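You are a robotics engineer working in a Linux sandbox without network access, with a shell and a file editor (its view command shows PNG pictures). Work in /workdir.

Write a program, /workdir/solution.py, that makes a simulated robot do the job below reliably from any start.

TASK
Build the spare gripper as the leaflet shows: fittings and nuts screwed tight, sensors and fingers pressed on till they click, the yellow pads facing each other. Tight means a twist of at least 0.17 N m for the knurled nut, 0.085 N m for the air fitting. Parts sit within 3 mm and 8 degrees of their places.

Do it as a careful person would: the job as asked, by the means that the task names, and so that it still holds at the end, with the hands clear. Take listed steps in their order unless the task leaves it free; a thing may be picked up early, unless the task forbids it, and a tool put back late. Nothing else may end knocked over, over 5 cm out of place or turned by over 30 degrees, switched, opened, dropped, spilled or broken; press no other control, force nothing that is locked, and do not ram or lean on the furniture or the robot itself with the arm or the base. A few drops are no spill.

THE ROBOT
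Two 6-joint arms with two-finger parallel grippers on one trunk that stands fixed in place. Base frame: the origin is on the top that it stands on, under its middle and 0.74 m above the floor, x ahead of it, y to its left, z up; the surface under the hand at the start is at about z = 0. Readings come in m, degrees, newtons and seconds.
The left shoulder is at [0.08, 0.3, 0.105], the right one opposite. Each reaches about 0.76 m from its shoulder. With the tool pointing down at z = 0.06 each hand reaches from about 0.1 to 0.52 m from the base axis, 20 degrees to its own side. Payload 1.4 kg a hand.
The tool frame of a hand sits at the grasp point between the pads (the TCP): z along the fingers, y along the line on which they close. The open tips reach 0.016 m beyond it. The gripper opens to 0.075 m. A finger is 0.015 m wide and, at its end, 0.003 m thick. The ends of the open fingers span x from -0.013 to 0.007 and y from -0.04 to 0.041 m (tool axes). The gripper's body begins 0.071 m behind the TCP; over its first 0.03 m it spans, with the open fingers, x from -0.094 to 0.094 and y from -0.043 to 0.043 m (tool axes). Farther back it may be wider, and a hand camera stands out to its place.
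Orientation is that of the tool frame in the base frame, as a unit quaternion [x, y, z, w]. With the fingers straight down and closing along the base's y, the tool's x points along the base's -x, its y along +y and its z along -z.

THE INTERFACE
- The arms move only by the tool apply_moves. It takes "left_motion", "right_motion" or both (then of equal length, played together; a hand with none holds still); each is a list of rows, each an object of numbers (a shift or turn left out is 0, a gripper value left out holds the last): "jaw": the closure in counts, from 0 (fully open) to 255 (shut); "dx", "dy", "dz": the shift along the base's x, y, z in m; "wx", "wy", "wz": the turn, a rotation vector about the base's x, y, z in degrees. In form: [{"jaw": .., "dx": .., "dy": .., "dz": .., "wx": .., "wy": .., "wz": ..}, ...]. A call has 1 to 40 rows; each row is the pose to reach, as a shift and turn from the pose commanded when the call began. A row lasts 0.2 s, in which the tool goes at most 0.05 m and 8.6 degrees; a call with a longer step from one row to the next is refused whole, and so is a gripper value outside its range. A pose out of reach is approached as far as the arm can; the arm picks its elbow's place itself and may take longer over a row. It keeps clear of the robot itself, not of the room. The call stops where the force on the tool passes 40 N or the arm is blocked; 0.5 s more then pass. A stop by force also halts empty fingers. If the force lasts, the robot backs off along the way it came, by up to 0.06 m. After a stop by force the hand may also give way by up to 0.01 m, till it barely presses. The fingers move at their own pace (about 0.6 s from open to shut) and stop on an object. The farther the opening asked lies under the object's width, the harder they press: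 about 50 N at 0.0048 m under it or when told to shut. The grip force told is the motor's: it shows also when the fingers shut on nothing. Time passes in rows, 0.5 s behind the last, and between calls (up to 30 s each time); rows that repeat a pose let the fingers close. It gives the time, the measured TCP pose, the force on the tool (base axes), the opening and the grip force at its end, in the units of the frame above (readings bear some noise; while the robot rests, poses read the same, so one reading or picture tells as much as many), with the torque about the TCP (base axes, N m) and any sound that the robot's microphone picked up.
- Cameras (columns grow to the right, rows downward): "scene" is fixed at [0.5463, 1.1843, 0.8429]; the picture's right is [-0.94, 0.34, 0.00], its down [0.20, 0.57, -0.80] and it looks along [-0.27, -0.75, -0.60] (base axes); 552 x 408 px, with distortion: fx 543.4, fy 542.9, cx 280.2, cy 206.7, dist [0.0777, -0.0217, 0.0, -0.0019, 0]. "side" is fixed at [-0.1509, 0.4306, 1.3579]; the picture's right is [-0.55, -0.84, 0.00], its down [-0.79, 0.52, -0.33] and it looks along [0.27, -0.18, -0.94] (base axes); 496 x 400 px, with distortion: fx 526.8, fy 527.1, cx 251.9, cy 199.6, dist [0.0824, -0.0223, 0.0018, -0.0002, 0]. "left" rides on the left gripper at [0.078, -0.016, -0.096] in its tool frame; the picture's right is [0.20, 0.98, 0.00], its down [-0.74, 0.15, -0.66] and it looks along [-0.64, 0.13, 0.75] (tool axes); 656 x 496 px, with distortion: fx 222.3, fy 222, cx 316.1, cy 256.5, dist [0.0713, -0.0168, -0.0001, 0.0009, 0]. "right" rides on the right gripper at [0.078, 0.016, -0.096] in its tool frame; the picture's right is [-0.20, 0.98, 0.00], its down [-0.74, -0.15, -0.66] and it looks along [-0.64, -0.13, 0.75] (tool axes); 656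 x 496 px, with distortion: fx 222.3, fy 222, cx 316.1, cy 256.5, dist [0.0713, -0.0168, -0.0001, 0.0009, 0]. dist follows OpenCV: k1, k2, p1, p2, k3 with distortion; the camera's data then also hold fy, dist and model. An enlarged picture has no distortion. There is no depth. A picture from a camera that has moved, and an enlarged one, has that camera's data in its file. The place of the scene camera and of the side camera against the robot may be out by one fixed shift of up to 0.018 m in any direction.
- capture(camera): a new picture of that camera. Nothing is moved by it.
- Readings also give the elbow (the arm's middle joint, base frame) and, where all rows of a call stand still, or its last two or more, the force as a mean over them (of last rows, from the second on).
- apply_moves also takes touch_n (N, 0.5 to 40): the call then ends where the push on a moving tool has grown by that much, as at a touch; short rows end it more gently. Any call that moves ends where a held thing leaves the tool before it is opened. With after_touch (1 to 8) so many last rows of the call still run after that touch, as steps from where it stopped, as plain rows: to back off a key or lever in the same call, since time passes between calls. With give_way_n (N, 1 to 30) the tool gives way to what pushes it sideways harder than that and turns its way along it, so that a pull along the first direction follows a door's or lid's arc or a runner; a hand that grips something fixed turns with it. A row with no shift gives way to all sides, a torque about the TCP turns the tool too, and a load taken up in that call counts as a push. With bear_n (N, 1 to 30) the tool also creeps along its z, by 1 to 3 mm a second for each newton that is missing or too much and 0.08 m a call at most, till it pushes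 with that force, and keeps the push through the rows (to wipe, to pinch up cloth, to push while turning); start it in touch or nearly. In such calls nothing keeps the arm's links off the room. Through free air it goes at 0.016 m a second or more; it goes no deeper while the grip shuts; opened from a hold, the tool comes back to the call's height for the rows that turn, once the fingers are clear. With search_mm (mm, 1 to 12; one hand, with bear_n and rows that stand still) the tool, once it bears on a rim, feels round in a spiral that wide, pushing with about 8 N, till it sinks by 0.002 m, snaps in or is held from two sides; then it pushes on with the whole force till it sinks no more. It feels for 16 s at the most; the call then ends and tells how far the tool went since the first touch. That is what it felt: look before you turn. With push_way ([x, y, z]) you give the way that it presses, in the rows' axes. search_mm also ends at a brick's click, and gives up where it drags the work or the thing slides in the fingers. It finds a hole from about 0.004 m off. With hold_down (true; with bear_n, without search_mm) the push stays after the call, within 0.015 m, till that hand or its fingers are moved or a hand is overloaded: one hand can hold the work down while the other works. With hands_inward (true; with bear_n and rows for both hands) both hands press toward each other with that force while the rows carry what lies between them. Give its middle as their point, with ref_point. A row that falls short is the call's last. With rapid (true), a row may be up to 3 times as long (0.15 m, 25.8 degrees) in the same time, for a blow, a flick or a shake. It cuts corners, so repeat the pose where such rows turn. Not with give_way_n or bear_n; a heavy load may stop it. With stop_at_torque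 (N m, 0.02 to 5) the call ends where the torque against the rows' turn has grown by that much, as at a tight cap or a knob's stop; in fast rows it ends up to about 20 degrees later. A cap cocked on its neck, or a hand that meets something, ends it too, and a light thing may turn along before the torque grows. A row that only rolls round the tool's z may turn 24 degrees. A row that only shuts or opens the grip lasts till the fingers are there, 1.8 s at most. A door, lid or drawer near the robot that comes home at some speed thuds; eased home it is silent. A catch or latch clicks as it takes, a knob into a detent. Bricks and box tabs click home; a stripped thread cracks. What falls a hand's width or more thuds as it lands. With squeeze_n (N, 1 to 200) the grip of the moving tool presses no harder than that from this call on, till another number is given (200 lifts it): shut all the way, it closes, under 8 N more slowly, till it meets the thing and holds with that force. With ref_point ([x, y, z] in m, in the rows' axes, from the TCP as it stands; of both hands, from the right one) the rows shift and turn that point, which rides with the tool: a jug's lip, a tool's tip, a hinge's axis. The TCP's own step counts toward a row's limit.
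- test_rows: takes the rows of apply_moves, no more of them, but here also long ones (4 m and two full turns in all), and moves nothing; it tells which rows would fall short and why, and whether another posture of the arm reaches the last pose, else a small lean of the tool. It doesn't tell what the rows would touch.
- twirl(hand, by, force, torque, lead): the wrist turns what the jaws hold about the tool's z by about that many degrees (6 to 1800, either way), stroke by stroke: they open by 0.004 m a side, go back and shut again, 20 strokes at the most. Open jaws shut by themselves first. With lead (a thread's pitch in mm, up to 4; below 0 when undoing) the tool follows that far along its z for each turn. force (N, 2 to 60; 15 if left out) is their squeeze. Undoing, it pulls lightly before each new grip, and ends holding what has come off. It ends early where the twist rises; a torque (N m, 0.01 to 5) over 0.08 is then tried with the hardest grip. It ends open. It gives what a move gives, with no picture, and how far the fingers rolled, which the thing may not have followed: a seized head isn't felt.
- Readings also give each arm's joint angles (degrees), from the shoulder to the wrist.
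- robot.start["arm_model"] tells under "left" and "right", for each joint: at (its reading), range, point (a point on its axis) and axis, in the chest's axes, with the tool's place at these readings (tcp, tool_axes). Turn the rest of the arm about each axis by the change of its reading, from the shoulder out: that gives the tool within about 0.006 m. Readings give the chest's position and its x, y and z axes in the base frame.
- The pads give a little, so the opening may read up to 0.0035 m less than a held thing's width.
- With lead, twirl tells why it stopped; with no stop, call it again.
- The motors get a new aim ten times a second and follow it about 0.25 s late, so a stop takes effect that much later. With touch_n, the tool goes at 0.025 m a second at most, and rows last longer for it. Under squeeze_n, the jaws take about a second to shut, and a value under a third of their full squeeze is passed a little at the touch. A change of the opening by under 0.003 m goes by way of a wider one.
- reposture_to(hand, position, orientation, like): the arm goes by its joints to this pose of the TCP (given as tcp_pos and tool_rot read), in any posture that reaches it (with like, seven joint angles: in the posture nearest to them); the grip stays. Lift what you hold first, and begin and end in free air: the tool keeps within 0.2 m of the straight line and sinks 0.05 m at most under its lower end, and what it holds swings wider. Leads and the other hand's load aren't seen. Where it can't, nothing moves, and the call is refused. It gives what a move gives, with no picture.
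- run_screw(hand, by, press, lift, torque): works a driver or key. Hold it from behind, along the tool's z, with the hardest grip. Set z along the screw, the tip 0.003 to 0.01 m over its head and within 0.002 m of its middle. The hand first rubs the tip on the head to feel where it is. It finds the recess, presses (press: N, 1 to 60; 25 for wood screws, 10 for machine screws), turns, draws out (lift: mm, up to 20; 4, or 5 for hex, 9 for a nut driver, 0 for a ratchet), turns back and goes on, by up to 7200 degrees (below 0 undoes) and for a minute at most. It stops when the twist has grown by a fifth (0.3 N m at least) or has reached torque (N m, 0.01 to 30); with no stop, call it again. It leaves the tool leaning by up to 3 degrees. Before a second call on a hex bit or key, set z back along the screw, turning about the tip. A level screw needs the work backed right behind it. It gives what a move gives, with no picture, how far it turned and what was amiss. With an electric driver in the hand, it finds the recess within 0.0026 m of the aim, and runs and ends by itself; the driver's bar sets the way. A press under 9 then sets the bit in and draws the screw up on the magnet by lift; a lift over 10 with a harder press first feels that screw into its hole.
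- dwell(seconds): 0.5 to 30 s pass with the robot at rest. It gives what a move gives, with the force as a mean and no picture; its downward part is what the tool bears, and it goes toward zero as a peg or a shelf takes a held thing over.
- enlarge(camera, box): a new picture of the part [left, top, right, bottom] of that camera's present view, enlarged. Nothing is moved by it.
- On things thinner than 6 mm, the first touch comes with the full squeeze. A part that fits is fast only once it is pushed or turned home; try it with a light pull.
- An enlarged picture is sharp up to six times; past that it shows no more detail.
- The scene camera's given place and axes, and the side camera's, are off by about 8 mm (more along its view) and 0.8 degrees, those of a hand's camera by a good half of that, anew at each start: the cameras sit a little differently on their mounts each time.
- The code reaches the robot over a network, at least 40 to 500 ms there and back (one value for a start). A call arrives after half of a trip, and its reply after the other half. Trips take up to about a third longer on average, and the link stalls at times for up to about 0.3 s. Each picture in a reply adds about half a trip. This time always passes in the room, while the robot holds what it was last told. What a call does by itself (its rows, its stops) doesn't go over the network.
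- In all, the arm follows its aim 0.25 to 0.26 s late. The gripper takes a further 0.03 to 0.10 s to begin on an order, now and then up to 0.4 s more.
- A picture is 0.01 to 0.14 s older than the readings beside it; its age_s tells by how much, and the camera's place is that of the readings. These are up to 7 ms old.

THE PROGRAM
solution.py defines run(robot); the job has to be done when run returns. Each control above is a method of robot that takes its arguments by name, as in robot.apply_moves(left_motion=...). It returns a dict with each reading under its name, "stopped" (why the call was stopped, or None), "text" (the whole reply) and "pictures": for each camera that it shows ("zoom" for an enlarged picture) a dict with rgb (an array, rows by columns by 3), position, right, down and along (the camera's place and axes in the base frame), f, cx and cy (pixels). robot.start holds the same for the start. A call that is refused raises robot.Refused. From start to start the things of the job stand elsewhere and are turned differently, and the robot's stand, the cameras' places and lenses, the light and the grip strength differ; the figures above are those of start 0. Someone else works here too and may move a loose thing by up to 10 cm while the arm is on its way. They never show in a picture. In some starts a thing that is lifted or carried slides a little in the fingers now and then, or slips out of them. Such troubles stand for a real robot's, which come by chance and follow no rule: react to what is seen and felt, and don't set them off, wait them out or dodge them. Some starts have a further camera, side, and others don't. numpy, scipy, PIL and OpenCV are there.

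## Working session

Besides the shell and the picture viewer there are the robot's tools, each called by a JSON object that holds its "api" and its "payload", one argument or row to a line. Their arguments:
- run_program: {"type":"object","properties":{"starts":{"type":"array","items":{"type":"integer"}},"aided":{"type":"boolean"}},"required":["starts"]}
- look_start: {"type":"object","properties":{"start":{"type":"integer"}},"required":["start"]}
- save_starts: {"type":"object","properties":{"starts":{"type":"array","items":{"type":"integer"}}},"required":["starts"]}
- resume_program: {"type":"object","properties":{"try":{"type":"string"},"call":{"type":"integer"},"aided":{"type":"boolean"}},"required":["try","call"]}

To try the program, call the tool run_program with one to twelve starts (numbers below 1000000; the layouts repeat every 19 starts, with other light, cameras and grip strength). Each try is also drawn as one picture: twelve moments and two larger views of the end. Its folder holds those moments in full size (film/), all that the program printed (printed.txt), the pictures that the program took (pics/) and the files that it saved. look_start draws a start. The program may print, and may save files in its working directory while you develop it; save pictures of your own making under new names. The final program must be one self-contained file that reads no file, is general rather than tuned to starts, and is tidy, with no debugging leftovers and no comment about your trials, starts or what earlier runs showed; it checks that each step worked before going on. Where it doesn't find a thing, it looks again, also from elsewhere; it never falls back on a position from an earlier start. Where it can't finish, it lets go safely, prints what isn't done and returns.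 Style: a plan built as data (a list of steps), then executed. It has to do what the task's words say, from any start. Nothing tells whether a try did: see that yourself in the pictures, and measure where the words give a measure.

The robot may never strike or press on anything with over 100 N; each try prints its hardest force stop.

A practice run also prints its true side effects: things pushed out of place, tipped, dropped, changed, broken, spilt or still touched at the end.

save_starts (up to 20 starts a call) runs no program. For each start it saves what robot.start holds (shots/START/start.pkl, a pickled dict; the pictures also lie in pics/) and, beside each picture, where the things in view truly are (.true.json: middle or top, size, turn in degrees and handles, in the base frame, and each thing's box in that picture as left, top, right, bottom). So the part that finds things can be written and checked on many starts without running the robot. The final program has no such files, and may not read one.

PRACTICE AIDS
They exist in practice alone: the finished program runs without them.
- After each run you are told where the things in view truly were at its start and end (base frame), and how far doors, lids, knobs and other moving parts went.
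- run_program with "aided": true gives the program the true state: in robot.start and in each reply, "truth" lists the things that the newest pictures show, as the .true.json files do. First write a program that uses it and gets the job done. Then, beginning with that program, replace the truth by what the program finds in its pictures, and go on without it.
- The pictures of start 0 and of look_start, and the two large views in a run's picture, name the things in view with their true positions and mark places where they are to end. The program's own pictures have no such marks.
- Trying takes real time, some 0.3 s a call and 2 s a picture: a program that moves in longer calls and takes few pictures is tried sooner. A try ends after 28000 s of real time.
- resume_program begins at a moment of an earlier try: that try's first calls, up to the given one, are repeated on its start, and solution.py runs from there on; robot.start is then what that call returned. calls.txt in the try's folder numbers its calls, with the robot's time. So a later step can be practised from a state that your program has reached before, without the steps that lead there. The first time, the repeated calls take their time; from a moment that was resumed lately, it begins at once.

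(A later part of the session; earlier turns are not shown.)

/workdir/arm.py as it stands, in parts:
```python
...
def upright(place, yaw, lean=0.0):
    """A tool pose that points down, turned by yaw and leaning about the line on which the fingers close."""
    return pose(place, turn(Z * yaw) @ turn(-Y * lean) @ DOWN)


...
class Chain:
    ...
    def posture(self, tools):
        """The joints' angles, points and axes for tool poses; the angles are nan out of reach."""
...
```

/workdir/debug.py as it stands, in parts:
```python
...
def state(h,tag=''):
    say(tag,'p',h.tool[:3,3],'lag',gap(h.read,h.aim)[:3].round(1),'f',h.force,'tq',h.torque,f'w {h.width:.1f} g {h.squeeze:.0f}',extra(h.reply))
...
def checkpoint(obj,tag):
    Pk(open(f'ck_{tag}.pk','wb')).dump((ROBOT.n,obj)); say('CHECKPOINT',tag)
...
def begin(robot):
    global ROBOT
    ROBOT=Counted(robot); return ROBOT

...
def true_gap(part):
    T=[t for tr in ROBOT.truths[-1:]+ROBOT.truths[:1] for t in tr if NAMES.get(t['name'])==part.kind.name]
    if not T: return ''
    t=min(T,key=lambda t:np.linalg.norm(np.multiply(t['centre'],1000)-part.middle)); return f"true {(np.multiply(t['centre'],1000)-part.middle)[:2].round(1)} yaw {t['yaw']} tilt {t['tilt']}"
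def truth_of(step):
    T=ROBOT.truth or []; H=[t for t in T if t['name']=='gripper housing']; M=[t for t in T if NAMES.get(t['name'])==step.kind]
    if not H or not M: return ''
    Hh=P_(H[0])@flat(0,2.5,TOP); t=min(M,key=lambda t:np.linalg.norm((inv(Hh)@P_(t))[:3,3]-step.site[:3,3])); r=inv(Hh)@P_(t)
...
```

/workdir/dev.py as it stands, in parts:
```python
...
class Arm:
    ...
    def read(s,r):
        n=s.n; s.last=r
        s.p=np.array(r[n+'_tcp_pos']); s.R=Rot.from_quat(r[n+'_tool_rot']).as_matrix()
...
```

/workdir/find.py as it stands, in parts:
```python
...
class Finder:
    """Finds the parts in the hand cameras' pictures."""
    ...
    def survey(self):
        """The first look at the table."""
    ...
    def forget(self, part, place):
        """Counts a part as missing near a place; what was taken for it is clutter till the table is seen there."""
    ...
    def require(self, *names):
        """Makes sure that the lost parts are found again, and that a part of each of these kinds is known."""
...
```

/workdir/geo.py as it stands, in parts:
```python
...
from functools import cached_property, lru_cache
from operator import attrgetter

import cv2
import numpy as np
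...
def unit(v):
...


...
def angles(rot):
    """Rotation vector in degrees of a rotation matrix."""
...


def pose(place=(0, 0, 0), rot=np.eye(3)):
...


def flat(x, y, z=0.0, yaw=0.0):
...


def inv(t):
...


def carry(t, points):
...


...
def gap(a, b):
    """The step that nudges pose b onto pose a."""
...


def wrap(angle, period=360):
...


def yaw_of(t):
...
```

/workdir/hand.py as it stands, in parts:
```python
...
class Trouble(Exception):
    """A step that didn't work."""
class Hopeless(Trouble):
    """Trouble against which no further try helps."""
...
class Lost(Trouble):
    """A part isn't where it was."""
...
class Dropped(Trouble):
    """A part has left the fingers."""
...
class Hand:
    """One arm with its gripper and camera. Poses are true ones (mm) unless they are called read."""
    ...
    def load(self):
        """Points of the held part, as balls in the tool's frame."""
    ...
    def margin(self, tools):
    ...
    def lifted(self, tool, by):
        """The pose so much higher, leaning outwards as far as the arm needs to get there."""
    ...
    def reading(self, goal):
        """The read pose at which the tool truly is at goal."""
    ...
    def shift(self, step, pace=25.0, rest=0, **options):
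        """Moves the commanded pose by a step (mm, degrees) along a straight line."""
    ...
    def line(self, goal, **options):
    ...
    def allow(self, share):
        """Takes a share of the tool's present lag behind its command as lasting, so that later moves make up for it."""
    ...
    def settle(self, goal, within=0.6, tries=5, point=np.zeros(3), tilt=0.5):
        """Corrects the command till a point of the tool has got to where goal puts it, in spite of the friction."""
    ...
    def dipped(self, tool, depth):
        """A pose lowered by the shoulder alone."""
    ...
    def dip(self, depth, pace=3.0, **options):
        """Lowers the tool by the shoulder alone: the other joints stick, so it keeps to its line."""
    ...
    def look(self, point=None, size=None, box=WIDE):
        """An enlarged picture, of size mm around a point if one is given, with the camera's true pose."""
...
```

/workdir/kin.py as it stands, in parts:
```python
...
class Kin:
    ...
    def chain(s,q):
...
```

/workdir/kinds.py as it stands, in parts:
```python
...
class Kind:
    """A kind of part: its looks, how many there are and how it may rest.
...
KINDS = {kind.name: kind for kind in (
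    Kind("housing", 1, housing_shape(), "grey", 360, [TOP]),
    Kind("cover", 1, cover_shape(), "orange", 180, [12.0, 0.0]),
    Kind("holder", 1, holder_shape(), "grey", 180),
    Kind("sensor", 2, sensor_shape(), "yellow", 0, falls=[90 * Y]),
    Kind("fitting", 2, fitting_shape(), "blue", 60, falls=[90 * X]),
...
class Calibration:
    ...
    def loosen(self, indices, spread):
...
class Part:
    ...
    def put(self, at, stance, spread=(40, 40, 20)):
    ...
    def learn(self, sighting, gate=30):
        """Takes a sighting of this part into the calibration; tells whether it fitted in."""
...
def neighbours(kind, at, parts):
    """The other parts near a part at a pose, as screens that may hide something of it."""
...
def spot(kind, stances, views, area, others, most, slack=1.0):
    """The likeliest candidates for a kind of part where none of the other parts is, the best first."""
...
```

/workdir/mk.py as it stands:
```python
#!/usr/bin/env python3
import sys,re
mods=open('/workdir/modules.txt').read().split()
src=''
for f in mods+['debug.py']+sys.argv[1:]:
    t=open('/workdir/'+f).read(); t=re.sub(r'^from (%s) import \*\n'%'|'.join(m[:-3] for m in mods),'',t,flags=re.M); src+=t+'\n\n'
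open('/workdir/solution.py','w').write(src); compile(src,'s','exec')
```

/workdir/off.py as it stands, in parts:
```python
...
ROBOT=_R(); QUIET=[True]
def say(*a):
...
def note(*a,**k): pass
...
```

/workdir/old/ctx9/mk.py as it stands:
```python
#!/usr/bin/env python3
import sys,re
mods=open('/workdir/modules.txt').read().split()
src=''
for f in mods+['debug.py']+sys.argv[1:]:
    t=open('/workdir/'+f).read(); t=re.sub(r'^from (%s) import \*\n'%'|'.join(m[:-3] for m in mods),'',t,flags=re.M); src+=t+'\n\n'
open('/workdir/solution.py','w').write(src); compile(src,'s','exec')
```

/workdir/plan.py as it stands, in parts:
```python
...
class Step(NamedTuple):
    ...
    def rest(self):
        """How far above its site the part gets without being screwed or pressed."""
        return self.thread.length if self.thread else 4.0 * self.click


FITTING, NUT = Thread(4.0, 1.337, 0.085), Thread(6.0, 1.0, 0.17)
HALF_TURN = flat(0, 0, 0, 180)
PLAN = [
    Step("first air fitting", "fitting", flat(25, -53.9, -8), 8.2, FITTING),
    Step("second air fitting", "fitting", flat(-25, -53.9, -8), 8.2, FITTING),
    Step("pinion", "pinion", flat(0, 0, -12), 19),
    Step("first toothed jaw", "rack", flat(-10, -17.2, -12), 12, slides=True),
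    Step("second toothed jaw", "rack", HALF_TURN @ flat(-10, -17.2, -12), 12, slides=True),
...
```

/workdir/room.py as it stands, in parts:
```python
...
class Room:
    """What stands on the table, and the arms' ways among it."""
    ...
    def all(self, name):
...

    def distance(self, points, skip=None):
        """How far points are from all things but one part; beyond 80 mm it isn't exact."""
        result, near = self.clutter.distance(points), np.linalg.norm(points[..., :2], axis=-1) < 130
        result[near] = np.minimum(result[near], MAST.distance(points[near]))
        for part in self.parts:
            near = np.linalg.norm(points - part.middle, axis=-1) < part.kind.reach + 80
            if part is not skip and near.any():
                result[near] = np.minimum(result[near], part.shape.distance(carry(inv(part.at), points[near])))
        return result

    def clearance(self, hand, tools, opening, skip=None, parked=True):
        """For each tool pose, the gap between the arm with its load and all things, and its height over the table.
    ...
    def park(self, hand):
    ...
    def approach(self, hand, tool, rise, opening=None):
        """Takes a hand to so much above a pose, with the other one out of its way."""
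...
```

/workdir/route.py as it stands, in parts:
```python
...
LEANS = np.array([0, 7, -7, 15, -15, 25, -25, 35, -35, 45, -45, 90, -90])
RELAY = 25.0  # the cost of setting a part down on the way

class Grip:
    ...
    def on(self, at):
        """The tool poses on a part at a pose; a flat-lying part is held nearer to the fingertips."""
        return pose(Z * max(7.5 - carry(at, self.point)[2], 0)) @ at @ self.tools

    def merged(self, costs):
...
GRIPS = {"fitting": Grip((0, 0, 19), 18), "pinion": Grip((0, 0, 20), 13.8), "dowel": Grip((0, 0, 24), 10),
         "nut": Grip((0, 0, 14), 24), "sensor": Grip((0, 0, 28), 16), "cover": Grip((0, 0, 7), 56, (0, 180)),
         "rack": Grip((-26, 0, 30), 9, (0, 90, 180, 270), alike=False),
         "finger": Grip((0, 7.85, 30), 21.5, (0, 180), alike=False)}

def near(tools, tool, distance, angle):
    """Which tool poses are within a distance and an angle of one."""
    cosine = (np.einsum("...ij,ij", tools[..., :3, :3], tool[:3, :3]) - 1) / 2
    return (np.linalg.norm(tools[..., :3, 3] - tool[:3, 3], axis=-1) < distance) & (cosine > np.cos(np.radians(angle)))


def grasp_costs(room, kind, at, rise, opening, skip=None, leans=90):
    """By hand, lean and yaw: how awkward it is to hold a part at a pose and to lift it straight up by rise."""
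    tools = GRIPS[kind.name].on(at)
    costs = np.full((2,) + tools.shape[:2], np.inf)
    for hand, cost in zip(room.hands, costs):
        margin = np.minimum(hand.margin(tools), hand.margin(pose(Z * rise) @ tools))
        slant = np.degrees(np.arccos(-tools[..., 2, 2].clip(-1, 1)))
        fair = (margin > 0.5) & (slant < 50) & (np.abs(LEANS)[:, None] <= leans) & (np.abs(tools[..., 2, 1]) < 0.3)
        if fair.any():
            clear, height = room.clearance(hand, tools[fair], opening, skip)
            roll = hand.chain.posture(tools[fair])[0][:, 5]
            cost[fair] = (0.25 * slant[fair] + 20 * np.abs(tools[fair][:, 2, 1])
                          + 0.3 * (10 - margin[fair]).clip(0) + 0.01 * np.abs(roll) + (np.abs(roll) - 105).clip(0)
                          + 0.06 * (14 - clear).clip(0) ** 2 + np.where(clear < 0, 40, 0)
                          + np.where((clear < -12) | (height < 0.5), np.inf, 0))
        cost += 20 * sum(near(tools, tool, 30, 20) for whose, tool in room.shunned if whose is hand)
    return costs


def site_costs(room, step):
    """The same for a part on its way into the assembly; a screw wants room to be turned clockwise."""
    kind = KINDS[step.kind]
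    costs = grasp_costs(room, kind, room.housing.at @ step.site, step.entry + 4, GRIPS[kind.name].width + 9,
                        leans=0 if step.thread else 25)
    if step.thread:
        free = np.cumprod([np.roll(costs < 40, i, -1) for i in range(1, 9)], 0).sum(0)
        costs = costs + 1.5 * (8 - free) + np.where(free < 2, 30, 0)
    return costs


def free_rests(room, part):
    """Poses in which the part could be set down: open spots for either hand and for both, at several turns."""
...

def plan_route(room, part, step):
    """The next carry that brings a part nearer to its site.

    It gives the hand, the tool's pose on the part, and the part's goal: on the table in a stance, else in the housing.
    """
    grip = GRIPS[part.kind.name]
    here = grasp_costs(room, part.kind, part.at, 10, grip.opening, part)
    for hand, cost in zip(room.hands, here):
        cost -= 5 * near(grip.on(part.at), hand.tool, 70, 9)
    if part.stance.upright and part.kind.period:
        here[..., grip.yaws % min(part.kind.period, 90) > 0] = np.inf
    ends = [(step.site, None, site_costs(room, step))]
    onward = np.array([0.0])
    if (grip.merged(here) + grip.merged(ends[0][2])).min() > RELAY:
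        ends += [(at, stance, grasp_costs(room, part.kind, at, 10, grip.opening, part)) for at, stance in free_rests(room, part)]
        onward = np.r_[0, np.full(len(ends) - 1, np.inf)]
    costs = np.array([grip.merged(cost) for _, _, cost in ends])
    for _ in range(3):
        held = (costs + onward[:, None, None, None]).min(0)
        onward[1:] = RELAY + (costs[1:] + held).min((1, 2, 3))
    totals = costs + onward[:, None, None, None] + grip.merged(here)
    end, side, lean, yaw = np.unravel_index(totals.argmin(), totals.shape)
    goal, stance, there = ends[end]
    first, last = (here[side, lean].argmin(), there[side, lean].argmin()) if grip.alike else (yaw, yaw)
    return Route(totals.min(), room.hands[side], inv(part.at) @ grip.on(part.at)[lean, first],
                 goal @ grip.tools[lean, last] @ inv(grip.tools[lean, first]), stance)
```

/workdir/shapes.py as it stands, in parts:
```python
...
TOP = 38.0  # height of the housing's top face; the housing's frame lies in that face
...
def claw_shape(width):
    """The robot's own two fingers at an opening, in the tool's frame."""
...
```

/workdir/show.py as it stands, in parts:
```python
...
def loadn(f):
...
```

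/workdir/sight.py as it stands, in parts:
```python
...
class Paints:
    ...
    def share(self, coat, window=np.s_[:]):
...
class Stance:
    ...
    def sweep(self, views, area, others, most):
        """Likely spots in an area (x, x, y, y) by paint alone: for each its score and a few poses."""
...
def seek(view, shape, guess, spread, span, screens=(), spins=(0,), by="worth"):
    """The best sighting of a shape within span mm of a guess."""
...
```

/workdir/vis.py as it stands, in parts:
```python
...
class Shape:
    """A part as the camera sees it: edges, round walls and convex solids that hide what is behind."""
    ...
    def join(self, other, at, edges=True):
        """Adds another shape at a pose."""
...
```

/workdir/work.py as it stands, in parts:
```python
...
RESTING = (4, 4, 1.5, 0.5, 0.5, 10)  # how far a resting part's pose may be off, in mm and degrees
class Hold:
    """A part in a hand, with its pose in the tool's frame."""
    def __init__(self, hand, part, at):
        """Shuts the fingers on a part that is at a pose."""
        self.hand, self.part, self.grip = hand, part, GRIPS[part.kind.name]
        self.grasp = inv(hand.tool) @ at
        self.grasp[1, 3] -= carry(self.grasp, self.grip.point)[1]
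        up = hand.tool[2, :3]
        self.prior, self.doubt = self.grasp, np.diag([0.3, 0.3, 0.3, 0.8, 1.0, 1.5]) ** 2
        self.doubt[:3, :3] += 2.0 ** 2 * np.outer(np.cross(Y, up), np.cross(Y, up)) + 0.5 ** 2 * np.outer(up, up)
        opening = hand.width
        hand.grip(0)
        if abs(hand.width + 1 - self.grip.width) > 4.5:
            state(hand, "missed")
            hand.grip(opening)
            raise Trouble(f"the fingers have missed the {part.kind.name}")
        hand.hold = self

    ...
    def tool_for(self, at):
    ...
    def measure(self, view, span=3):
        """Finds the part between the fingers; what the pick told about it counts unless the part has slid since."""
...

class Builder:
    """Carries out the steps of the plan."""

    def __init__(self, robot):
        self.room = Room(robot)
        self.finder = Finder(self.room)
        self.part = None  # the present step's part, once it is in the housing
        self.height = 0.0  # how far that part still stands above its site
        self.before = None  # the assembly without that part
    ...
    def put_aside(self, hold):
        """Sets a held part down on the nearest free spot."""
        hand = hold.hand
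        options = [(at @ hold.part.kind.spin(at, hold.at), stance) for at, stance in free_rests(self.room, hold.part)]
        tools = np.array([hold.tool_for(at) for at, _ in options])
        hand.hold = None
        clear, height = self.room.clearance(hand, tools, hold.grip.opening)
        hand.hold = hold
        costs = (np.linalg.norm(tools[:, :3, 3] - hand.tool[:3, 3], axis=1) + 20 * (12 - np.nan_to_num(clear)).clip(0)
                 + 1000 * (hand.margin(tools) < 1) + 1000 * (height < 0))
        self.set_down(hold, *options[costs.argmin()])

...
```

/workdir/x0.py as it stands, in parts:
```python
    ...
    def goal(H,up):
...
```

```bash
cd /workdir && python3 - <<'E'
def sub(f,a,b):
    s=open(f).read(); assert s.count(a)==1,(f,a,s.count(a)); open(f,'w').write(s.replace(a,b))
sub('geo.py','from operator import attrgetter\n','from operator import attrgetter\nfrom typing import NamedTuple\n')
sub('route.py','''        """The tool poses on a part at a pose; a flat-lying part is held nearer to the fingertips."""
        return pose(Z * max(7.5 - carry(at, self.point)[2], 0)) @ at @ self.tools
''','''        """The tool poses on a part at a pose, raised a little where the fingertips would touch the table."""
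        tools = at @ self.tools
        tools[..., 2, 3] += (1.5 - (tools[..., 2, :] @ TIPS.T).min(-1)).clip(0, 4)
        return tools
''')
sub('route.py','''RELAY = 25.0''','''TIPS = np.array([(4, 0, 15.5, 1), (-4, 0, 15.5, 1), (6.5, 0, 12.8, 1)])  # corners of the fingertips in the tool's frame
RELAY = 25.0''')
sub('route.py','(height < 0.5)','(height < 0)')
sub('route.py','''GRIPS[kind.name].width + 9,
''','''GRIPS[kind.name].width + step.play,
''')
sub('plan.py','''        return self.thread.length if self.thread else 4.0 * self.click
''','''        return self.thread.length if self.thread else 4.0 * self.click

    @property
    def play(self):
        """How much wider than the part the fingers open at its site."""
        return 12 if self.thread else 9
''')
s=open('work.py').read()
head=s[:s.index('class Builder:')]
head=head.replace('''        if abs(hand.width + 1 - self.grip.width) > 4.5:
            state(hand, "missed")
            hand.grip(opening)
            raise Trouble(f"the fingers have missed the {part.kind.name}")
''','''        if abs(hand.width + 1 - self.grip.width) > 4.5:
            state(hand, "missed")
            hand.grip(opening)
            raise Lost(part)
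''')
body='''class Seat:
    """The present step's part from the moment that it is in the housing."""

    def __init__(self, part, step, housing):
        self.part, self.height, self.before = part, step.rest, housing.kind
        self.turned, self.fast, self.doubts = 0.0, False, 0
        shape = Shape().join(housing.shape, pose()).join(part.shape, step.site, edges=part.kind.period != 60)
        housing.kind = Kind("housing", 1, shape, "grey", 360, [TOP])


class Builder:
    """Carries out the steps of the plan."""

    def __init__(self, robot):
        self.room = Room(robot)
        self.finder = Finder(self.room)
        self.seat = None

    def see(self, hand, part, span, spins=(0,)):
        """Looks at a resting part from close by and corrects its pose."""
        view = hand.look(part.middle, 1.6 * part.kind.reach + 3 * span)
        sighting = seek(view, part.shape, part.at, RESTING, span, neighbours(part.kind, part.at, self.room.parts), spins)
        note("see", view, part.shape, sighting.at, sighting.match)
        say("see", part.kind.name, gap(sighting.at, part.at), round(sighting.match, 2), round(sighting.worth, 2))
        if sighting.match + 0.3 * sighting.worth < 0.48:
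            raise Lost(part)
        part.put(pose(part.at[:3, 3], sighting.at[:3, :3]), part.stance, (5, 5, 20))
        part.learn(sighting, np.inf)

    def see_housing(self, hand, guess, site, span, size=160, stir=1.5):
        """The housing's pose as this hand's camera sees it now, and the view; stir is how far it may have been pushed."""
        housing = self.room.housing
        view = hand.look(carry(guess, 0.7 * site[:3, 3] * (1, 1, 0)), size)
        screens = [(hand.hold.part.shape, hand.hold.at, 1.5)] if hand.hold else []
        sighting = seek(view, housing.shape, guess, (3, 3, 3, 1, 1, 3), span, screens, by="match")
        if sighting.match < 0.5:
            sighting = seek(view, housing.shape, guess, (3, 3, 3, 1, 1, 3), 14, screens, (0, -6, 6, -12, 12), "match")
        note("housing", view, housing.shape, sighting.at, sighting.match)
        say("housing", gap(sighting.at, guess), round(sighting.match, 2))
        if sighting.match < 0.35:
            raise Lost(housing)
        self.room.calibration.loosen(housing.slot, stir)
        housing.learn(sighting, np.inf)
        return view.pose @ sighting.relative, view

    def pick(self, part, step):
        """Takes up a part; gives the hold and the route that it was taken for."""
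        room, grip = self.room, GRIPS[part.kind.name]
        spins = {60: (-20, 0, 20), 360: (0, -25, 25, 180)}.get(part.kind.period, (0,)) if part.stance.upright else (0,)
        route = plan_route(room, part, step)
        for left in (2, 1, 0):
            hand, grasp = route.hand, part.at @ route.grasp
            room.approach(hand, grasp, 45, grip.opening)
            self.see(hand, part, 14, spins)
            route = plan_route(room, part, step) if left else route
            if route.hand is hand and near(part.at @ route.grasp, grasp, 16, 16):
                break
        say("route", hand.side, round(route.cost, 1), "lean", round(np.degrees(np.arccos(-route.grasp[2, 2]))), route.stance and route.goal[:3, 3])
        hand.line(hand.lifted(part.at @ route.grasp, 28))
        hand.settle(hand.lifted(part.at @ route.grasp, 28), 2.0, 2)
        hand.line(part.at @ route.grasp, pace=12)
        self.see(hand, part, 5)
        error = hand.settle(part.at @ route.grasp, 1.2)
        say("at grasp", error, true_gap(part))
        hold = Hold(hand, part, part.at)
        state(hand, "gripped")
        room.parts.remove(part)
        hand.shift(Z * 10, pace=8)
        hand.line(hand.lifted(hand.tool, 22))
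        hold.look()
        return hold, route

    def set_down(self, hold, goal, stance):
        hand, part = hold.hand, hold.part
        self.room.approach(hand, hold.tool_for(goal), 25)
        hold.look()
        hand.line(pose(Z * 5) @ hold.tool_for(goal))
        hand.settle(pose(Z * 4) @ hold.tool_for(goal), 1.5, 3, tilt=1.0)
        hand.shift(-Z * 10, pace=3, rest=1)
        say("set down", gap(hold.at, goal))
        part.put(hold.at @ part.kind.spin(hold.at, goal), stance, (3, 3, 10))
        self.room.parts.append(part)
        self.let_go(hand, hold.grip.opening)

    def put_aside(self, hold):
        """Sets a held part down on the nearest free spot."""
        hand = hold.hand
        options = [(at @ hold.part.kind.spin(at, hold.at), stance) for at, stance in free_rests(self.room, hold.part)]
        tools = np.array([hold.tool_for(at) for at, _ in options])
        hand.hold = None
        clear, height = self.room.clearance(hand, tools, hold.grip.opening)
        hand.hold = hold
        costs = (np.linalg.norm(tools[:, :3, 3] - hand.tool[:3, 3], axis=1) + 20 * (12 - np.nan_to_num(clear)).clip(0)
                 + 1000 * (hand.margin(tools) < 3) + 1000 * (height < -1) + 10 * self.room.aversion(hand, tools))
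        self.set_down(hold, *options[costs.argmin()])

    def let_go(self, hand, opening):
        hand.line(pose(-Z) @ hand.tool)
        hand.grip(opening)
        hand.shift(Z * 14, pace=8)
        hand.line(hand.lifted(hand.tool, 28))

    def fetch(self, step):
        """Brings a part into its site, by way of the table where one carry can't do it."""
        room = self.room
        self.finder.require(step.kind)
        part = min(room.all(step.kind), key=lambda part: route_cost(room, part, step) - 100 * min(part.worth, 0.58))
        for _ in range(5):
            hold, route = self.pick(part, step)
            if route.stance is None:
                break
            self.set_down(hold, route.goal, route.stance)
        else:
            raise Trouble(f"the {step.name} can't be brought to the housing")
        hand, entry = hold.hand, pose(Z * step.entry) @ route.goal
        room.approach(hand, hold.tool_for(room.housing.at @ entry), 22)
        housing = self.align(hold, room.housing.at, step, 12)
        hand.line(hand.lifted(hold.tool_for(housing @ entry), 9))
        housing = self.lower(hold, step, route.goal, housing, step.entry)
        self.seat = Seat(part, step, room.housing)
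        return hold, housing

    def align(self, hold, housing, step, span=3):
        """Sees the held part and the housing in one picture; gives the housing's pose."""
        housing, view = self.see_housing(hold.hand, housing, step.site, span, max(140, 2 * hold.part.kind.reach))
        hold.measure(view)
        return housing

    def range_error(self, hold, housing, step, height):
        """A picture tells little of distances along the line of sight; a part that rests at a known height does.

        Gives the housing's pose as it is seen, and the shift that it needs.
        """
        housing = self.align(hold, housing, step)
        ray = hold.at[:3, 3] - (hold.hand.tool @ hold.hand.mount())[:3, 3]
        excess = gap(inv(housing) @ hold.at, step.site)[2] - height
        say("range", step.kind, round(excess, 2), gap(inv(housing) @ hold.at, step.site)[:3])
        return housing, ray / ray[2] * np.clip(excess, -4.5, 4.5)

    def lower(self, hold, step, site, housing, level):
        """Lowers a part from a level above its site till it sits, or till its thread or catch begins."""
        hand, point, lead = hold.hand, hold.grasp[:3, 3], np.zeros(3)
        tilt = 0.5 if hold.part.kind.reach < 30 else 0.8 if hold.part.kind.reach < 60 else 1.3
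        hand.heard, sits = "", step.rest + min(2.5, (step.entry - step.rest) / 2 - 0.3)

        def above(height, aside=np.zeros(3)):
            return hold.tool_for(pose(lead + aside + Z * height) @ housing @ site)

        def offset():
            return gap(inv(pose(lead) @ housing) @ hold.at, site)

        for attempt in range(14):
            if attempt % 5 == 0 and level > step.entry - 3.5 and hold.part.kind.period < 90:
                beside = above(step.entry + 3, 5 * unit(hand.tool[:3, 1] * (1, 1, 0)))
                hand.line(beside, pace=8)
                hand.settle(beside, 1.2, 3, point, tilt)
                hand.dip(10)
                housing, lead = self.range_error(hold, housing, step, step.entry)
                level = step.entry
                hand.dip(-8, pace=4)
            hand.line(above(level + 3), pace=5)
            hand.settle(above(level + 3), 1.0, 3, point, tilt)
            housing = self.align(hold, housing, step)
            aside = 0.4 * attempt ** 0.5 * np.array([np.cos(2.4 * attempt), np.sin(2.4 * attempt), 0]) * (attempt > 1)
            error = hand.settle(hand.dipped(above(level, aside), -2), 0.6, 6, point, tilt)
            hand.dip(min(level - step.rest + 7, 11) - error[2])
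            landed = offset()
            if sits < offset()[2] < level - 2:
                hand.line(above(step.rest - 5), pace=3, rest=1)
            say("try", attempt, "settled", error[:3], "landed", landed[:3], "end", offset(), "f", hand.force, hand.heard)
            if offset()[2] < sits or "snap" in hand.heard:
                return pose(lead) @ housing
            level = offset()[2]
        raise Trouble(f"the {step.name} doesn't go in")

    def regrip(self, step):
        """Takes hold again of the part in the housing; gives the hold and the housing's pose."""
        room, grip, seat = self.room, GRIPS[step.kind], self.seat
        costs = site_costs(room, step)
        side, lean, yaw = np.unravel_index(costs.argmin(), costs.shape)
        hand, site, grasp = room.hands[side], pose(Z * seat.height) @ step.site, grip.tools[lean, yaw]
        room.approach(hand, room.housing.at @ site @ grasp, 45, grip.width + step.play)
        housing = room.housing.at
        for rise in (28, 0):
            housing, _ = self.see_housing(hand, housing, site, 10)
            hand.line(hand.lifted(housing @ site @ grasp, rise), pace=10)
            hand.settle(hand.lifted(housing @ site @ grasp, rise), 1.0, 3)
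        try:
            hold = Hold(hand, seat.part, housing @ site)
        except Lost:
            self.seat, room.housing.kind = None, seat.before
            raise Dropped(seat.part, hand.tool[:3, 3]) from None
        if not (step.thread or seat.fast):
            housing = self.lower(hold, step, step.site, housing, seat.height)
        return hold, housing

    def press(self, hold, step):
        hand = hold.hand
        for force in (8, 12, 16, 22):
            if "snap" in hand.heard:
                break
            hand.play([hand.aim] * 8, bear_n=force, push_way=[0, 0, -1])
            say("press", force, hand.force, hand.heard)
        if "snap" not in hand.heard:
            raise Trouble(f"the {step.name} didn't click")
        self.seat.height, self.seat.fast = 0.0, True

    def centre(self, hold, step, housing):
        """Slides a seated part to its place along the housing."""
        hand = hold.hand
        for _ in range(3):
            housing, lead = self.range_error(hold, housing, step, 0.0)
            off = gap(inv(pose(lead) @ housing) @ hold.at, step.site)[0]
            say("centre", round(off, 2), truth_of(step))
            if abs(off) < 1.0:
                break
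            hand.settle(pose(-off * housing[:3, 0]) @ hand.tool, 0.7, 3, tilt=0.2)
        return housing

    def screw(self, hold, step, housing):
        """Turns a part in, stroke by stroke, till the twist has risen at the end of the thread."""
        hand, thread, seat = hold.hand, step.thread, self.seat
        full, halted = 360 * thread.length / thread.pitch, False
        for _ in range(60):
            start, centre, heading = hand.tool, hold.at[:3, 3], yaw_of(housing)
            forth = min(self.stroke_room(hold, step, housing)[1], max(full + 60 - seat.turned, 40))
            self.spin(hand, start, centre, -forth, 12, 5.0, stop_at_torque=1.4 * thread.twist)
            done = wrap(-angles(hand.tool @ inv(start))[2] - 90) + 90
            seat.turned += done
            seat.height = max(thread.length - seat.turned / 360 * thread.pitch, 0.0)
            say("stroke", round(forth), round(seat.turned), gap(inv(housing) @ hold.at, step.site)[:3], hand.force, hand.torque[2], bool(hand.stopped), hand.heard, truth_of(step))
            if hand.stopped and (abs(seat.turned - full) < 60 or halted and done < 35):
                break
            halted = bool(hand.stopped)
            hand.grip(hold.grip.width + step.play)
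            housing, _ = self.see_housing(hand, housing, step.site, 5, stir=3.0)
            if wrap(heading - yaw_of(housing)) > 6 and seat.turned > full - 60:
                break
            if seat.turned > full + 720:
                raise Trouble(f"the {step.name} turns without getting tight")
            hold, housing = self.turn_back(hold, step, housing)
        else:
            raise Trouble(f"there is no room to turn the {step.name}")
        seat.height, seat.fast = 0.0, True
        return housing

    def on_axis(self, hold, step, housing, turn_by=0):
        """The pose of the seated part and the tool's pose on it, both turned as the hand is and by so much more."""
        site, grasp = housing @ pose(Z * self.seat.height) @ step.site, hold.grip.tools[0, 0]
        at = site @ flat(0, 0, 0, yaw_of(inv(site) @ hold.hand.tool @ inv(grasp)) + turn_by)
        return at, at @ grasp

    def turn_back(self, hold, step, housing):
        """Turns the open hand back round a screw and takes hold again, of a hexagon by its flats."""
        hand, back = hold.hand, self.stroke_room(hold, step, housing)[0]
        back = back // 60 * 60 if hold.part.kind.period and back > 60 else back
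        at, tool = self.on_axis(hold, step, housing)
        self.spin(hand, tool, at[:3, 3], back, 15)
        housing, _ = self.see_housing(hand, housing, step.site, 5, stir=0.2)
        at, tool = self.on_axis(hold, step, housing)
        hand.settle(tool, 0.8, 3)
        return Hold(hand, hold.part, at), housing

    def stroke_room(self, hold, step, housing):
        """How far the hand can turn round a seated part: against the clock and with it."""
        hand = hold.hand
        tools = np.array([self.on_axis(hold, step, housing, angle)[1] for angle in np.arange(-180, 181, 5)])
        held, hand.hold = hand.hold, None
        free = (hand.margin(tools) > 3) & (self.room.clearance(hand, tools, hold.grip.width + step.play)[0] > 0.5)
        free[34:39] = True
        hand.hold = held
        return [5 * int(np.cumprod(way).sum()) for way in (free[37:], free[35::-1])]

    def spin(self, hand, start, centre, by, pace, sink=0.0, **options):
        """Turns the tool from a pose about an upright axis; on the way it is aimed lower by sink."""
        count = int(abs(by) / pace + 0.999) or 1
        turns = [flat(*centre, by * (i + 1) / count) @ pose(-centre) @ start for i in range(count)]
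        tools = [pose(-Z * sink) @ tool for tool in turns] + [pose(-Z * sink / 4) @ turns[-1]]
        hand.play([hand.reading(tool) for tool in tools], rapid=True, **options)
        self.room.calibration.loosen(hand.share[:6], 0.08)

    def check(self, hand, step, housing):
        """Sees whether the part sits in its site; one that the fingers have felt there twice over passes."""
        seat, kind = self.seat, self.seat.part.kind
        housing, view = self.see_housing(hand, housing, step.site, 8, max(160, 2.2 * kind.reach), 3.0)
        offset, match = misplacement(view, kind, step, housing, seat.before.shape)
        say("CHECK", step.kind, offset, round(match, 2), truth_of(step))
        if (match < 0.35 or np.abs(offset).max() > 2.2) and seat.doubts < 2:
            seat.doubts += 1
            seat.height = 0.0 if seat.fast or match < 0.35 else max(offset[2], 0.0)
            raise Trouble(f"the {step.name} isn't seen in its place")

    def mount(self, step):
        """Brings a part to its site and fastens it there."""
        self.finder.require("housing")
        for hand in self.room.hands:
            if hand.hold:
                self.put_aside(hand.hold)
        hold, housing = self.regrip(step) if self.seat else self.fetch(step)
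        if step.thread:
            housing = self.screw(hold, step, housing)
        if step.click and not self.seat.fast:
            self.press(hold, step)
        if step.slides:
            housing = self.centre(hold, step, housing)
        self.let_go(hold.hand, hold.grip.width + step.play)
        self.check(hold.hand, step, housing)

    def back_off(self):
        """Takes the hands up and away from whatever they were working on."""
        for hand in self.room.hands:
            if hand.hold and self.seat:
                self.let_go(hand, hand.hold.grip.width + 9)
            elif hand.tool[2, 3] < 130:
                hand.allow(1.0)
                hand.shift(Z * 14, pace=8)
                hand.line(hand.lifted(hand.tool, 25), pace=12)

    def carry_out(self, step):
        """Does one step, starting over from where things are after any trouble."""
        self.seat = None
        for attempt in range(12):
            try:
                if attempt:
                    self.back_off()
                return self.mount(step)
            except Hopeless:
                raise
            except Trouble as trouble:
                print(f"{step.name}: {trouble}")
                say("TROUBLE", trouble, "in", [f.name for f in traceback.extract_tb(trouble.__traceback__)][1:])
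                if isinstance(trouble, (Lost, Dropped)):
                    if not (self.seat and trouble.part is self.seat.part):
                        self.finder.forget(trouble.part, trouble.place)
                elif self.room.intent:
                    self.room.shunned.append(self.room.intent)
        raise Hopeless(f"the {step.name} went wrong too often")
'''
mis='''def misplacement(view, kind, step, housing, before):
    """How far a part is seen from its site, but for what the line of sight leaves open, and how well its edges match."""
    sighting = seek(view, kind.shape, housing @ step.site, (1.5, 1.5, 2, 0.7, 0.7, 6), 4, [(before, housing, -0.6)],
                    (-20, 0, 20) if kind.period == 60 else (0,), "match")
    note("check", view, kind.shape, sighting.at, sighting.match)
    offset = gap(inv(housing) @ sighting.at, step.site)[:3]
    ray = unit(carry(inv(housing), view.pose[:3, 3]) - step.site[:3, 3])
    weights = np.array([0.3 if step.slides else 1.0, 1.0, 0.6]) ** 2
    return offset - ray * (weights @ (offset * ray)) / (weights @ ray ** 2 + 0.05), sighting.match


'''
open('work.py','w').write(head+mis+body)
sub('route.py','''        cost += 20 * sum(near(tools, tool, 30, 20) for whose, tool in room.shunned if whose is hand)
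''','''        cost += room.aversion(hand, tools)
''')
s=open('route.py').read()
a=s.index('def near('); b=s.index('def grasp_costs')
nearf=s[a:b]; s=s[:a]+s[b:]
s=s.replace('''def plan_route(room, part, step):
    """The next carry''','''def plan_route(room, part, step):
    route = best_route(room, part, step)
    if np.isinf(route.cost):
        raise Lost(part)
    return route


def best_route(room, part, step):
    """The next carry''')
open('route.py','w').write(s)
open('geo.py','a').write('\n\n'+nearf.rstrip()+'\n')
sub('work.py','route_cost(room, part, step) -','best_route(room, part, step).cost -')
sub('room.py','''    def distance(self, points, skip=None):
''','''    def aversion(self, hand, tools):
        """The cost of trying again what has gone wrong before."""
        return 20 * sum(near(tools, tool, 30, 20) for whose, tool in self.shunned if whose is hand)

    def distance(self, points, skip=None):
''')
E
grep -n "class Lost" -A8 hand.py | head -12; ./mk.py x5.py
cat > t40.py <<'E'
# check() thresholds on recorded pictures
from off import *
import show
for f in sorted(glob.glob('runs/025_*/n*_check.pkl')):
    v=show.loadn(f); v.__class__=View; h=pickle.load(open(f.replace('check','housing'),'rb')); H=h['at']
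    v.screens=[(claw_shape(round(v.width)),v.tool,0.6)]
    i=int(np.argmin([np.linalg.norm((H@s.site)[:3,3]-v.d['at'][:3,3])+100*(s.kind!=v.d['kind']) for s in PLAN])); s=PLAN[i]
    sh=KINDS['housing'].shape
    for p in PLAN[:i]: sh=Shape().join(sh,pose()).join(KINDS[p.kind].shape,p.site,edges=KINDS[p.kind].period!=60)
    out=[]
    for site in (s.site,pose(-4*Z)@s.site,pose((0,25*np.sign(s.site[1,3]+.1),0))@s.site):
        o,m=misplacement(v,KINDS[s.kind],s._replace(site=site),H,sh); out.append(f'{o.round(1)} {m:.2f}')
    print(f[14:17],s.kind[:4],' | '.join(out).replace('  ',' '))
E
OMP_NUM_THREADS=1 python3 t40.py
```

```text
23:class Lost(Trouble):
24-    """A part isn't where it was."""
25-
26-    def __init__(self, part):
27-        super().__init__(f"the {part.kind.name} isn't where it was")
28-        self.part, self.place = part, part.middle
29-
30-
31-class Dropped(Trouble):
100 fitt [ 0.8 -0.1 0.1] 0.56 | [ 0.9 -1.4 2.1] 0.55 | [ 1.8 3.3 -4.8] 0.14
101 fitt [ 0.2 -0.3 -0.4] 0.55 | [-0.2 0.8 1.4] 0.55 | [ 5.3 -0.5 -3.1] 0.14
102 fitt [-0.  0.1 -0.2] 0.65 | [1.3 0.1 1.6] 0.65 | [4.5 3.8 2.4] 0.10
103 fitt [ 0. 0. -0.] 0.64 | [1.7 0.1 2. ] 0.63 | [ 0.3 -4.9 -1.1] 0.16
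103 fitt [ 0.6 -0.4 0.3] 0.61 | [2.3 0.3 2.6] 0.64 | [-3.2 -0.3 -3.3] 0.19
104 fitt [-0.1 -0.3 -0.1] 0.68 | [-1.5 -0.3 2.3] 0.67 | [ 0.9 4.4 -3.2] 0.15
106 fitt [-0.  0. -0.2] 0.66 | [1.1 0.6 1.9] 0.66 | [-0.1 -2.4 -0.7] 0.13
106 fitt [-0. -0.1 -0.1] 0.67 | [0.6 1.1 2. ] 0.66 | [5.1 1.4 4.3] 0.21
106 pini [-0. -0.4 0.2] 0.75 | [ 0.9 -0.2 1.9] 0.79 | [1.2 1.2 2.2] 0.21
106 rack [ 0.4 -0.1 0.1] 0.68 | [2.4 0.1 1.1] 0.67 | [-0.3 3.4 -0.6] 0.45
106 rack [1.2 0.5 0.6] 0.62 | [0.7 1.7 2.4] 0.64 | [ 0.7 -0.3 -0.5] 0.31
106 dowe [-0.5 0.2 -0.3] 0.60 | [0.6 1. 1.4] 0.55 | [ 2.7 -2.6 1.4] 0.06
106 dowe [ 0.1 -0.3 -0.3] 0.46 | [0.7 1.2 3.4] 0.44 | [-1.1 -1.1 -3.3] 0.03
106 cove [-0.1 -0.1 -0.1] 0.83 | [1. 0.1 1.8] 0.82 | [ 1.1 -3.7 -0.9] 0.12
107 fitt [0.1 0.1 0. ] 0.63 | [0.8 1.3 2.2] 0.61 | [-1.1 2.6 1.4] 0.18
107 fitt [ 0.3 -0.3 0.2] 0.63 | [ 1.7 -0.9 2.4] 0.61 | [-0.9 0.3 -1.1] 0.05
107 pini [ 0.2 -0.5 0.4] 0.75 | [ 1.3 -0.3 2. ] 0.76 | [ 2.2 -1.4 1.4] 0.19
107 rack [-0.1 0.2 0.2] 0.63 | [1.8 0.5 1. ] 0.64 | [-3.  3.7 -0.9] 0.39
107 rack [ 3.1 0.1 -0.1] 0.60 | [2.8 1.8 2.5] 0.59 | [ 0.2 -0.4 -0.7] 0.29
107 dowe [-0.4 -0.4 -0.3] 0.53 | [0.9 0.2 0.7] 0.50 | [-2.6 3.8 -3.4] 0.13
108 fitt [-0.1 0. -0.1] 0.70 | [1.3 1.8 2.4] 0.69 | [1.3 3.5 2.8] 0.24
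109 fitt [ 0.2 -0.2 -0.4] 0.61 | [0.4 1.4 1.8] 0.60 | [3.8 2.4 2.3] 0.20
109 fitt [-0.  0. -0.1] 0.62 | [-0.1 1.3 1.8] 0.62 | [-0.5 -1.5 -1.6] 0.15
109 pini [-0.3 -0.3 -0. ] 0.76 | [ 1. -0.2 1.7] 0.78 | [1.4 0.3 1.5] 0.21
109 rack [0.7 0. 0.1] 0.59 | [0.8 0.9 1.3] 0.59 | [ 2.5 -1.8 -1.1] 0.26
109 rack [1.1 0.6 0.5] 0.56 | [0.4 1.9 2.3] 0.61 | [-2.7 -0.1 0.1] 0.20
109 dowe [-0.7 -0.2 -0. ] 0.58 | [-0.3 1.1 1.5] 0.54 | [ 3.6 -0.9 -0.4] 0.11
109 dowe [ 0.4 -0.3 -0.1] 0.41 | [ 0.9 -3.4 -3.4] 0.52 | [0.7 3.2 4. ] 0.01
109 cove [ 0.1 -0.1 0.1] 0.83 | [1.1 0.1 1.8] 0.82 | [ 0.5 -3.9 -2.1] 0.13
109 nut [0.3 0.5 0.4] 0.72 | [1.1 1.3 2.2] 0.72 | [-0.8 2.9 2.8] 0.06
109 nut [-0.2 0.9 0.7] 0.69 | [0.4 1.9 2.3] 0.69 | [-4.8 -0.4 -3.1] 0.14
109 sens [0.3 0.7 1. ] 0.73 | [0.2 1.6 2.3] 0.73 | [-1.6 -2.9 -3.5] 0.11
109 sens [-0.3 0.9 1.2] 0.73 | [-0.6 2.  2.9] 0.73 | [2.1 1.8 1.8] 0.12
109 fing [-0.2 0.4 -0.1] 0.75 | [1.4 0.7 0.7] 0.75 | [-0.2 3.9 -1.1] 0.33
109 fing [ 0.4 0. -0.5] 0.78 | [-0.4 -0.3 0.2] 0.80 | [-2.1 -4.2 -0.9] 0.42
```

```bash
cd /workdir && python3 - <<'E'
def sub(f,a,b):
    s=open(f).read(); assert s.count(a)==1,(f,a,s.count(a)); open(f,'w').write(s.replace(a,b))
sub('work.py','(match < 0.35 or np.abs(offset).max() > 2.2)','(match < 0.33 or np.linalg.norm(offset) > 1.9)')
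sub('work.py','seat.fast or match < 0.35 else max(offset[2], 0.0)','seat.fast or match < 0.33 else np.clip(2 * offset[2], 0, 5)')
sub('work.py','''                if isinstance(trouble, (Lost, Dropped)):
                    if not (self.seat and trouble.part is self.seat.part):
                        self.finder.forget(trouble.part, trouble.place)
                elif self.room.intent:
                    self.room.shunned.append(self.room.intent)
''','''                if isinstance(trouble, (Lost, Dropped)) and not (self.seat and trouble.part is self.seat.part):
                    self.finder.forget(trouble.part, trouble.place)
                if self.room.intent:
                    self.room.shunned.append(self.room.intent)
                    self.room.intent = None
''')
E
cat > x5.py <<'E'
def verdict(robot):
    robot.capture(camera='scene')
    say('VERDICT',' '.join(f"{s.kind[:3]}{truth_of(s).split(' H ')[0][4:].replace(' yaw ','y').replace(' tilt ','t').replace(' ',',')}" for s in PLAN))
def steps(B,which):
    for i in which:
        step=PLAN[i]; checkpoint(B,str(i)); say('=====',step.name,f'cpu {time.process_time():.0f}')
        try: B.carry_out(step)
        except Exception as e:
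            say('FAILED',e,[f'{f.name}:{f.lineno}' for f in traceback.extract_tb(e.__traceback__)]); print('failed',step.name,e); return
    for h in B.room.hands: B.room.park(h)
    say('DONE',f'cpu {time.process_time():.0f}'); print('done'); verdict(ROBOT)
def run(robot):
    robot=begin(robot); B=Builder(robot); B.finder.survey(); steps(B,range(14))
E
./mk.py x5.py; cat > t31.py <<'E'
from off import *
import sys
for f in sys.argv[1:]:
    n,B=load(f); room=B.room; room.shunned=[]; room.intent=None
    for h in room.hands: h.parking=upright((225, 320 * h.sign, 165), 5 * h.sign, 5); h.hold=None
    out=[]
    for s in PLAN:
        P=room.all(s.kind)
        if not P: out.append(s.kind[:3]+'?'); continue
        rs=[(best_route(room,p,s),p) for p in P]; r,p=min(rs,key=lambda x:x[0].cost)
        out.append(f"{s.kind[:3]}:{r.hand.side[0]}{r.cost:.0f}{'*' if r.stance else ''}"); room.parts.remove(p); Seat(p,s,room.housing)
    print(f[5:17],' '.join(out))
E
OMP_NUM_THREADS=1 python3 t31.py runs/025_start10?/ck_0.pk
```

```text
025_start100 fit:l8 fit:r30* pin:l4 rac:l1 rac:l1 dow:l4 dow? cov:l11 nut:l2 nut:r28* sen:l7 sen:l9 fin:l2 fin:l3
025_start101 fit:r5 fit:r54* pin:r4 rac:r1 rac:l26* dow:r4 dow:r4 cov:l38* nut:r3 nut:r2 sen:r6 sen:r7 fin:r2 fin:l45*
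025_start102 fit:l5 fit:r18 pin:l4 rac:l3 rac? dow:l4 dow:l8 cov:l11 nut:l3 nut:l3 sen:l6 sen:l15 fin:l2 fin:l2
025_start103 fit:r5 fit:r5 pin:r6 rac:r1 rac:l2 dow:r4 dow:r5 cov:l11 nut:r3 nut:r3 sen:r6 sen:r6 fin:l2 fin:l3
025_start104 fit:r15 fit:r30* pin:r15 rac:l5 rac:l9 dow:r5 dow:r30* cov:l11 nut:l9 nut:r28* sen:l7 sen:l8 fin:l2 fin:l3
025_start105 fit:l5 fit:l5 pin:l7 rac? rac? dow:l5 dow:l19 cov:l11 nut:l2 nut:l7 sen:l23 sen? fin:l2 fin:l33*
025_start106 fit:l5 fit:l6 pin:l4 rac:l1 rac:l1 dow:l4 dow:r18 cov:l11 nut:l3 nut:r28* sen:l7 sen:l10 fin:l2 fin:l8
025_start107 fit:l5 fit:r36* pin:l3 rac:l2 rac? dow:r12 dow? cov:l11 nut:l2 nut:l3 sen:l6 sen:l7 fin:l1 fin:l27
025_start108 fit:r5 fit:l7 pin:l3 rac:l1 rac:l0 dow:r4 dow:r6 cov:l11 nut:r15 nut:r14 sen:r12 sen:l20 fin:l11 fin?
025_start109 fit:l5 fit:l5 pin:l4 rac:l1 rac:l1 dow:l4 dow:l7 cov:l11 nut:l3 nut? sen:l6 sen:r31* fin:l2 fin?
```

```bash
cd /workdir && cat > t41.py <<'E'
# dry run of all travels over the plan (no robot)
from off import *
import sys
def swing(s,stations,opening=None):
    s.read=s.aim=stations[-1]
    if opening: s.width=opening; s.hold=None
Hand.swing=swing
SP=[]
def say(*a):
    if a[0]=='travel': SP.append(a[3])
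import off; off.say=say
class FH:
    def __init__(s,h,p,g): s.hand,s.part,s.grip,s.grasp=h,p,GRIPS[p.kind.name],inv(g)
    balls=Hold.balls; tool_for=Hold.tool_for
for f in sys.argv[1:]:
    B=load(f); B=B[1] if isinstance(B,tuple) else B; room=B.room; room.shunned=[]; room.intent=None; B.seat=None
    for h in room.hands: h.parking=upright((225, 320 * h.sign, 165), 5 * h.sign, 5); h.hold=None
    out=[]
    for s in PLAN:
        P=room.all(s.kind); SP.clear()
        if not P: out.append(s.kind[:3]+'?'); continue
        p=min(P,key=lambda p:best_route(room,p,s).cost); tag=''
        try:
            for k in range(5):
                r=plan_route(room,p,s); h=r.hand; tag+=f"{h.side[0]}{r.cost:.0f}"; g=p.at@r.grasp
                room.approach(h,g,45,GRIPS[s.kind].opening); h.read=h.reading(h.lifted(g,32)); room.parts.remove(p); h.hold=FH(h,p,r.grasp); h.width=GRIPS[s.kind].width
                t=h.hold.tool_for(r.goal if r.stance else room.housing.at@pose(Z*s.entry)@r.goal)
                room.approach(h,t,22); h.hold=None
                if not r.stance: h.read=h.reading(h.lifted(t,42-s.entry)); break
                p.put(r.goal,r.stance,(1,1,1)); room.parts.append(p); h.read=h.reading(h.lifted(t,42))
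            else: tag+='LOOP'
        except Trouble as e:
            tag+='!!'+type(e).__name__+('H' if h.hold else ''); h.hold=None
            if p in room.parts: room.parts.remove(p)
        if min(SP,default=0)<-4: tag+=f'({min(SP):.0f})'
        if '!' in tag or '(' in tag or 'LOOP' in tag or r.cost>20 or k>1 or float(re.findall(r'-?\d+',tag)[0])>40: out.append(f"{s.kind[:3]}:{tag}")
        Seat(p,s,room.housing)
    print(f[-20:],' '.join(out),flush=True)
E
sed -i 's/^import sys$/import sys,re/' t41.py; export OMP_NUM_THREADS=1; (python3 t41.py v/B?.pk > v/o1.txt 2>&1 &  python3 t41.py v/B1?.pk runs/025_start10[1-3]/ck_0.pk > v/o2.txt 2>&1; wait); cat v/o1.txt v/o2.txt
```

```text
v/B0.pk 
v/B1.pk nut:r71l46
v/B2.pk dow:r56
v/B3.pk dow? cov:l20
v/B4.pk nut:r3(-8)
v/B5.pk dow?
v/B6.pk fit:r53r5 fin:r25(-12)
v/B7.pk rac?
v/B8.pk pin:r6!!Blocked(-26)
v/B9.pk 
v/B10.pk rac? sen:l21 sen:l23
v/B11.pk fin:l8(-5)
v/B12.pk fin:l27
v/B13.pk fin:l28 fin?
v/B14.pk fin?
v/B15.pk 
v/B16.pk 
v/B17.pk fin:l77l51l3
v/B18.pk dow:r21
025_start101/ck_0.pk fit:r54r5 fin:l45r4
025_start102/ck_0.pk rac?
025_start103/ck_0.pk pin:r6!!Blocked(-25)
```

```bash
cd /workdir && cat > t42.py <<'E'
from off import *
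B=load('v/B8.pk'); B=B[1] if isinstance(B,tuple) else B; room=B.room; room.shunned=[]
for h in room.hands: h.parking=upright((225, 320 * h.sign, 165), 5 * h.sign, 5); h.hold=None
p=room.all('pinion')[0]; r=best_route(room,p,PLAN[2]); h=r.hand; g=p.at@r.grasp
print(p.middle,h.chain.foot,h.chain.posture(g)[0],h.chain.posture(g)[1].round())
for up in (0,20,45,80): print(up,room.clearance(h,h.lifted(g,up)[None],30,p))
c=grasp_costs(room,p.kind,p.at,10,30,p); print(c.min((1,2)),site_costs(room,PLAN[2]).min((1,2)),room.housing.at[:3,3])
T=np.array(h.chain.sweep(h.tool,h.lifted(g,80),0.8)); print(room.clearance(h,T,30,p)[0], h.chain.posture(T)[0][:,0])
E
python3 t42.py
```

```text
[17.66 81.65 13.  ] [  60.1 -300.1    0. ] [  90.63   31.65   71.93 -103.57    0.    -60.62] [[  60. -300.    0.]
 [  60. -280.  105.]
 [  58. -142.  330.]
 [  56.  104.  270.]
 [  56.  104.  196.]
 [  56.  104.  196.]]
0 (array([7.99]), array([14.39]))
20 (array([7.89]), array([34.39]))
45 (array([7.72]), array([59.39]))
80 (array([7.71]), array([94.39]))
[2.74 2.33] [3.66 3.3 ] [177.03  -3.19  38.  ]
[ 47.56  53.96  60.91  68.32  76.14  84.3   92.75 101.45  88.47  84.94  82.49  74.37  65.1   58.81  53.38  33.19  11.38  -6.89 -15.54  -4.93  16.27   7.71] [ 3.86  8.   12.13 16.26 20.39 24.52 28.65 32.79 36.92 41.05 45.18 49.31 53.44 57.58 61.71 65.84 69.97 74.1  78.23 82.37 86.5  90.63]
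```

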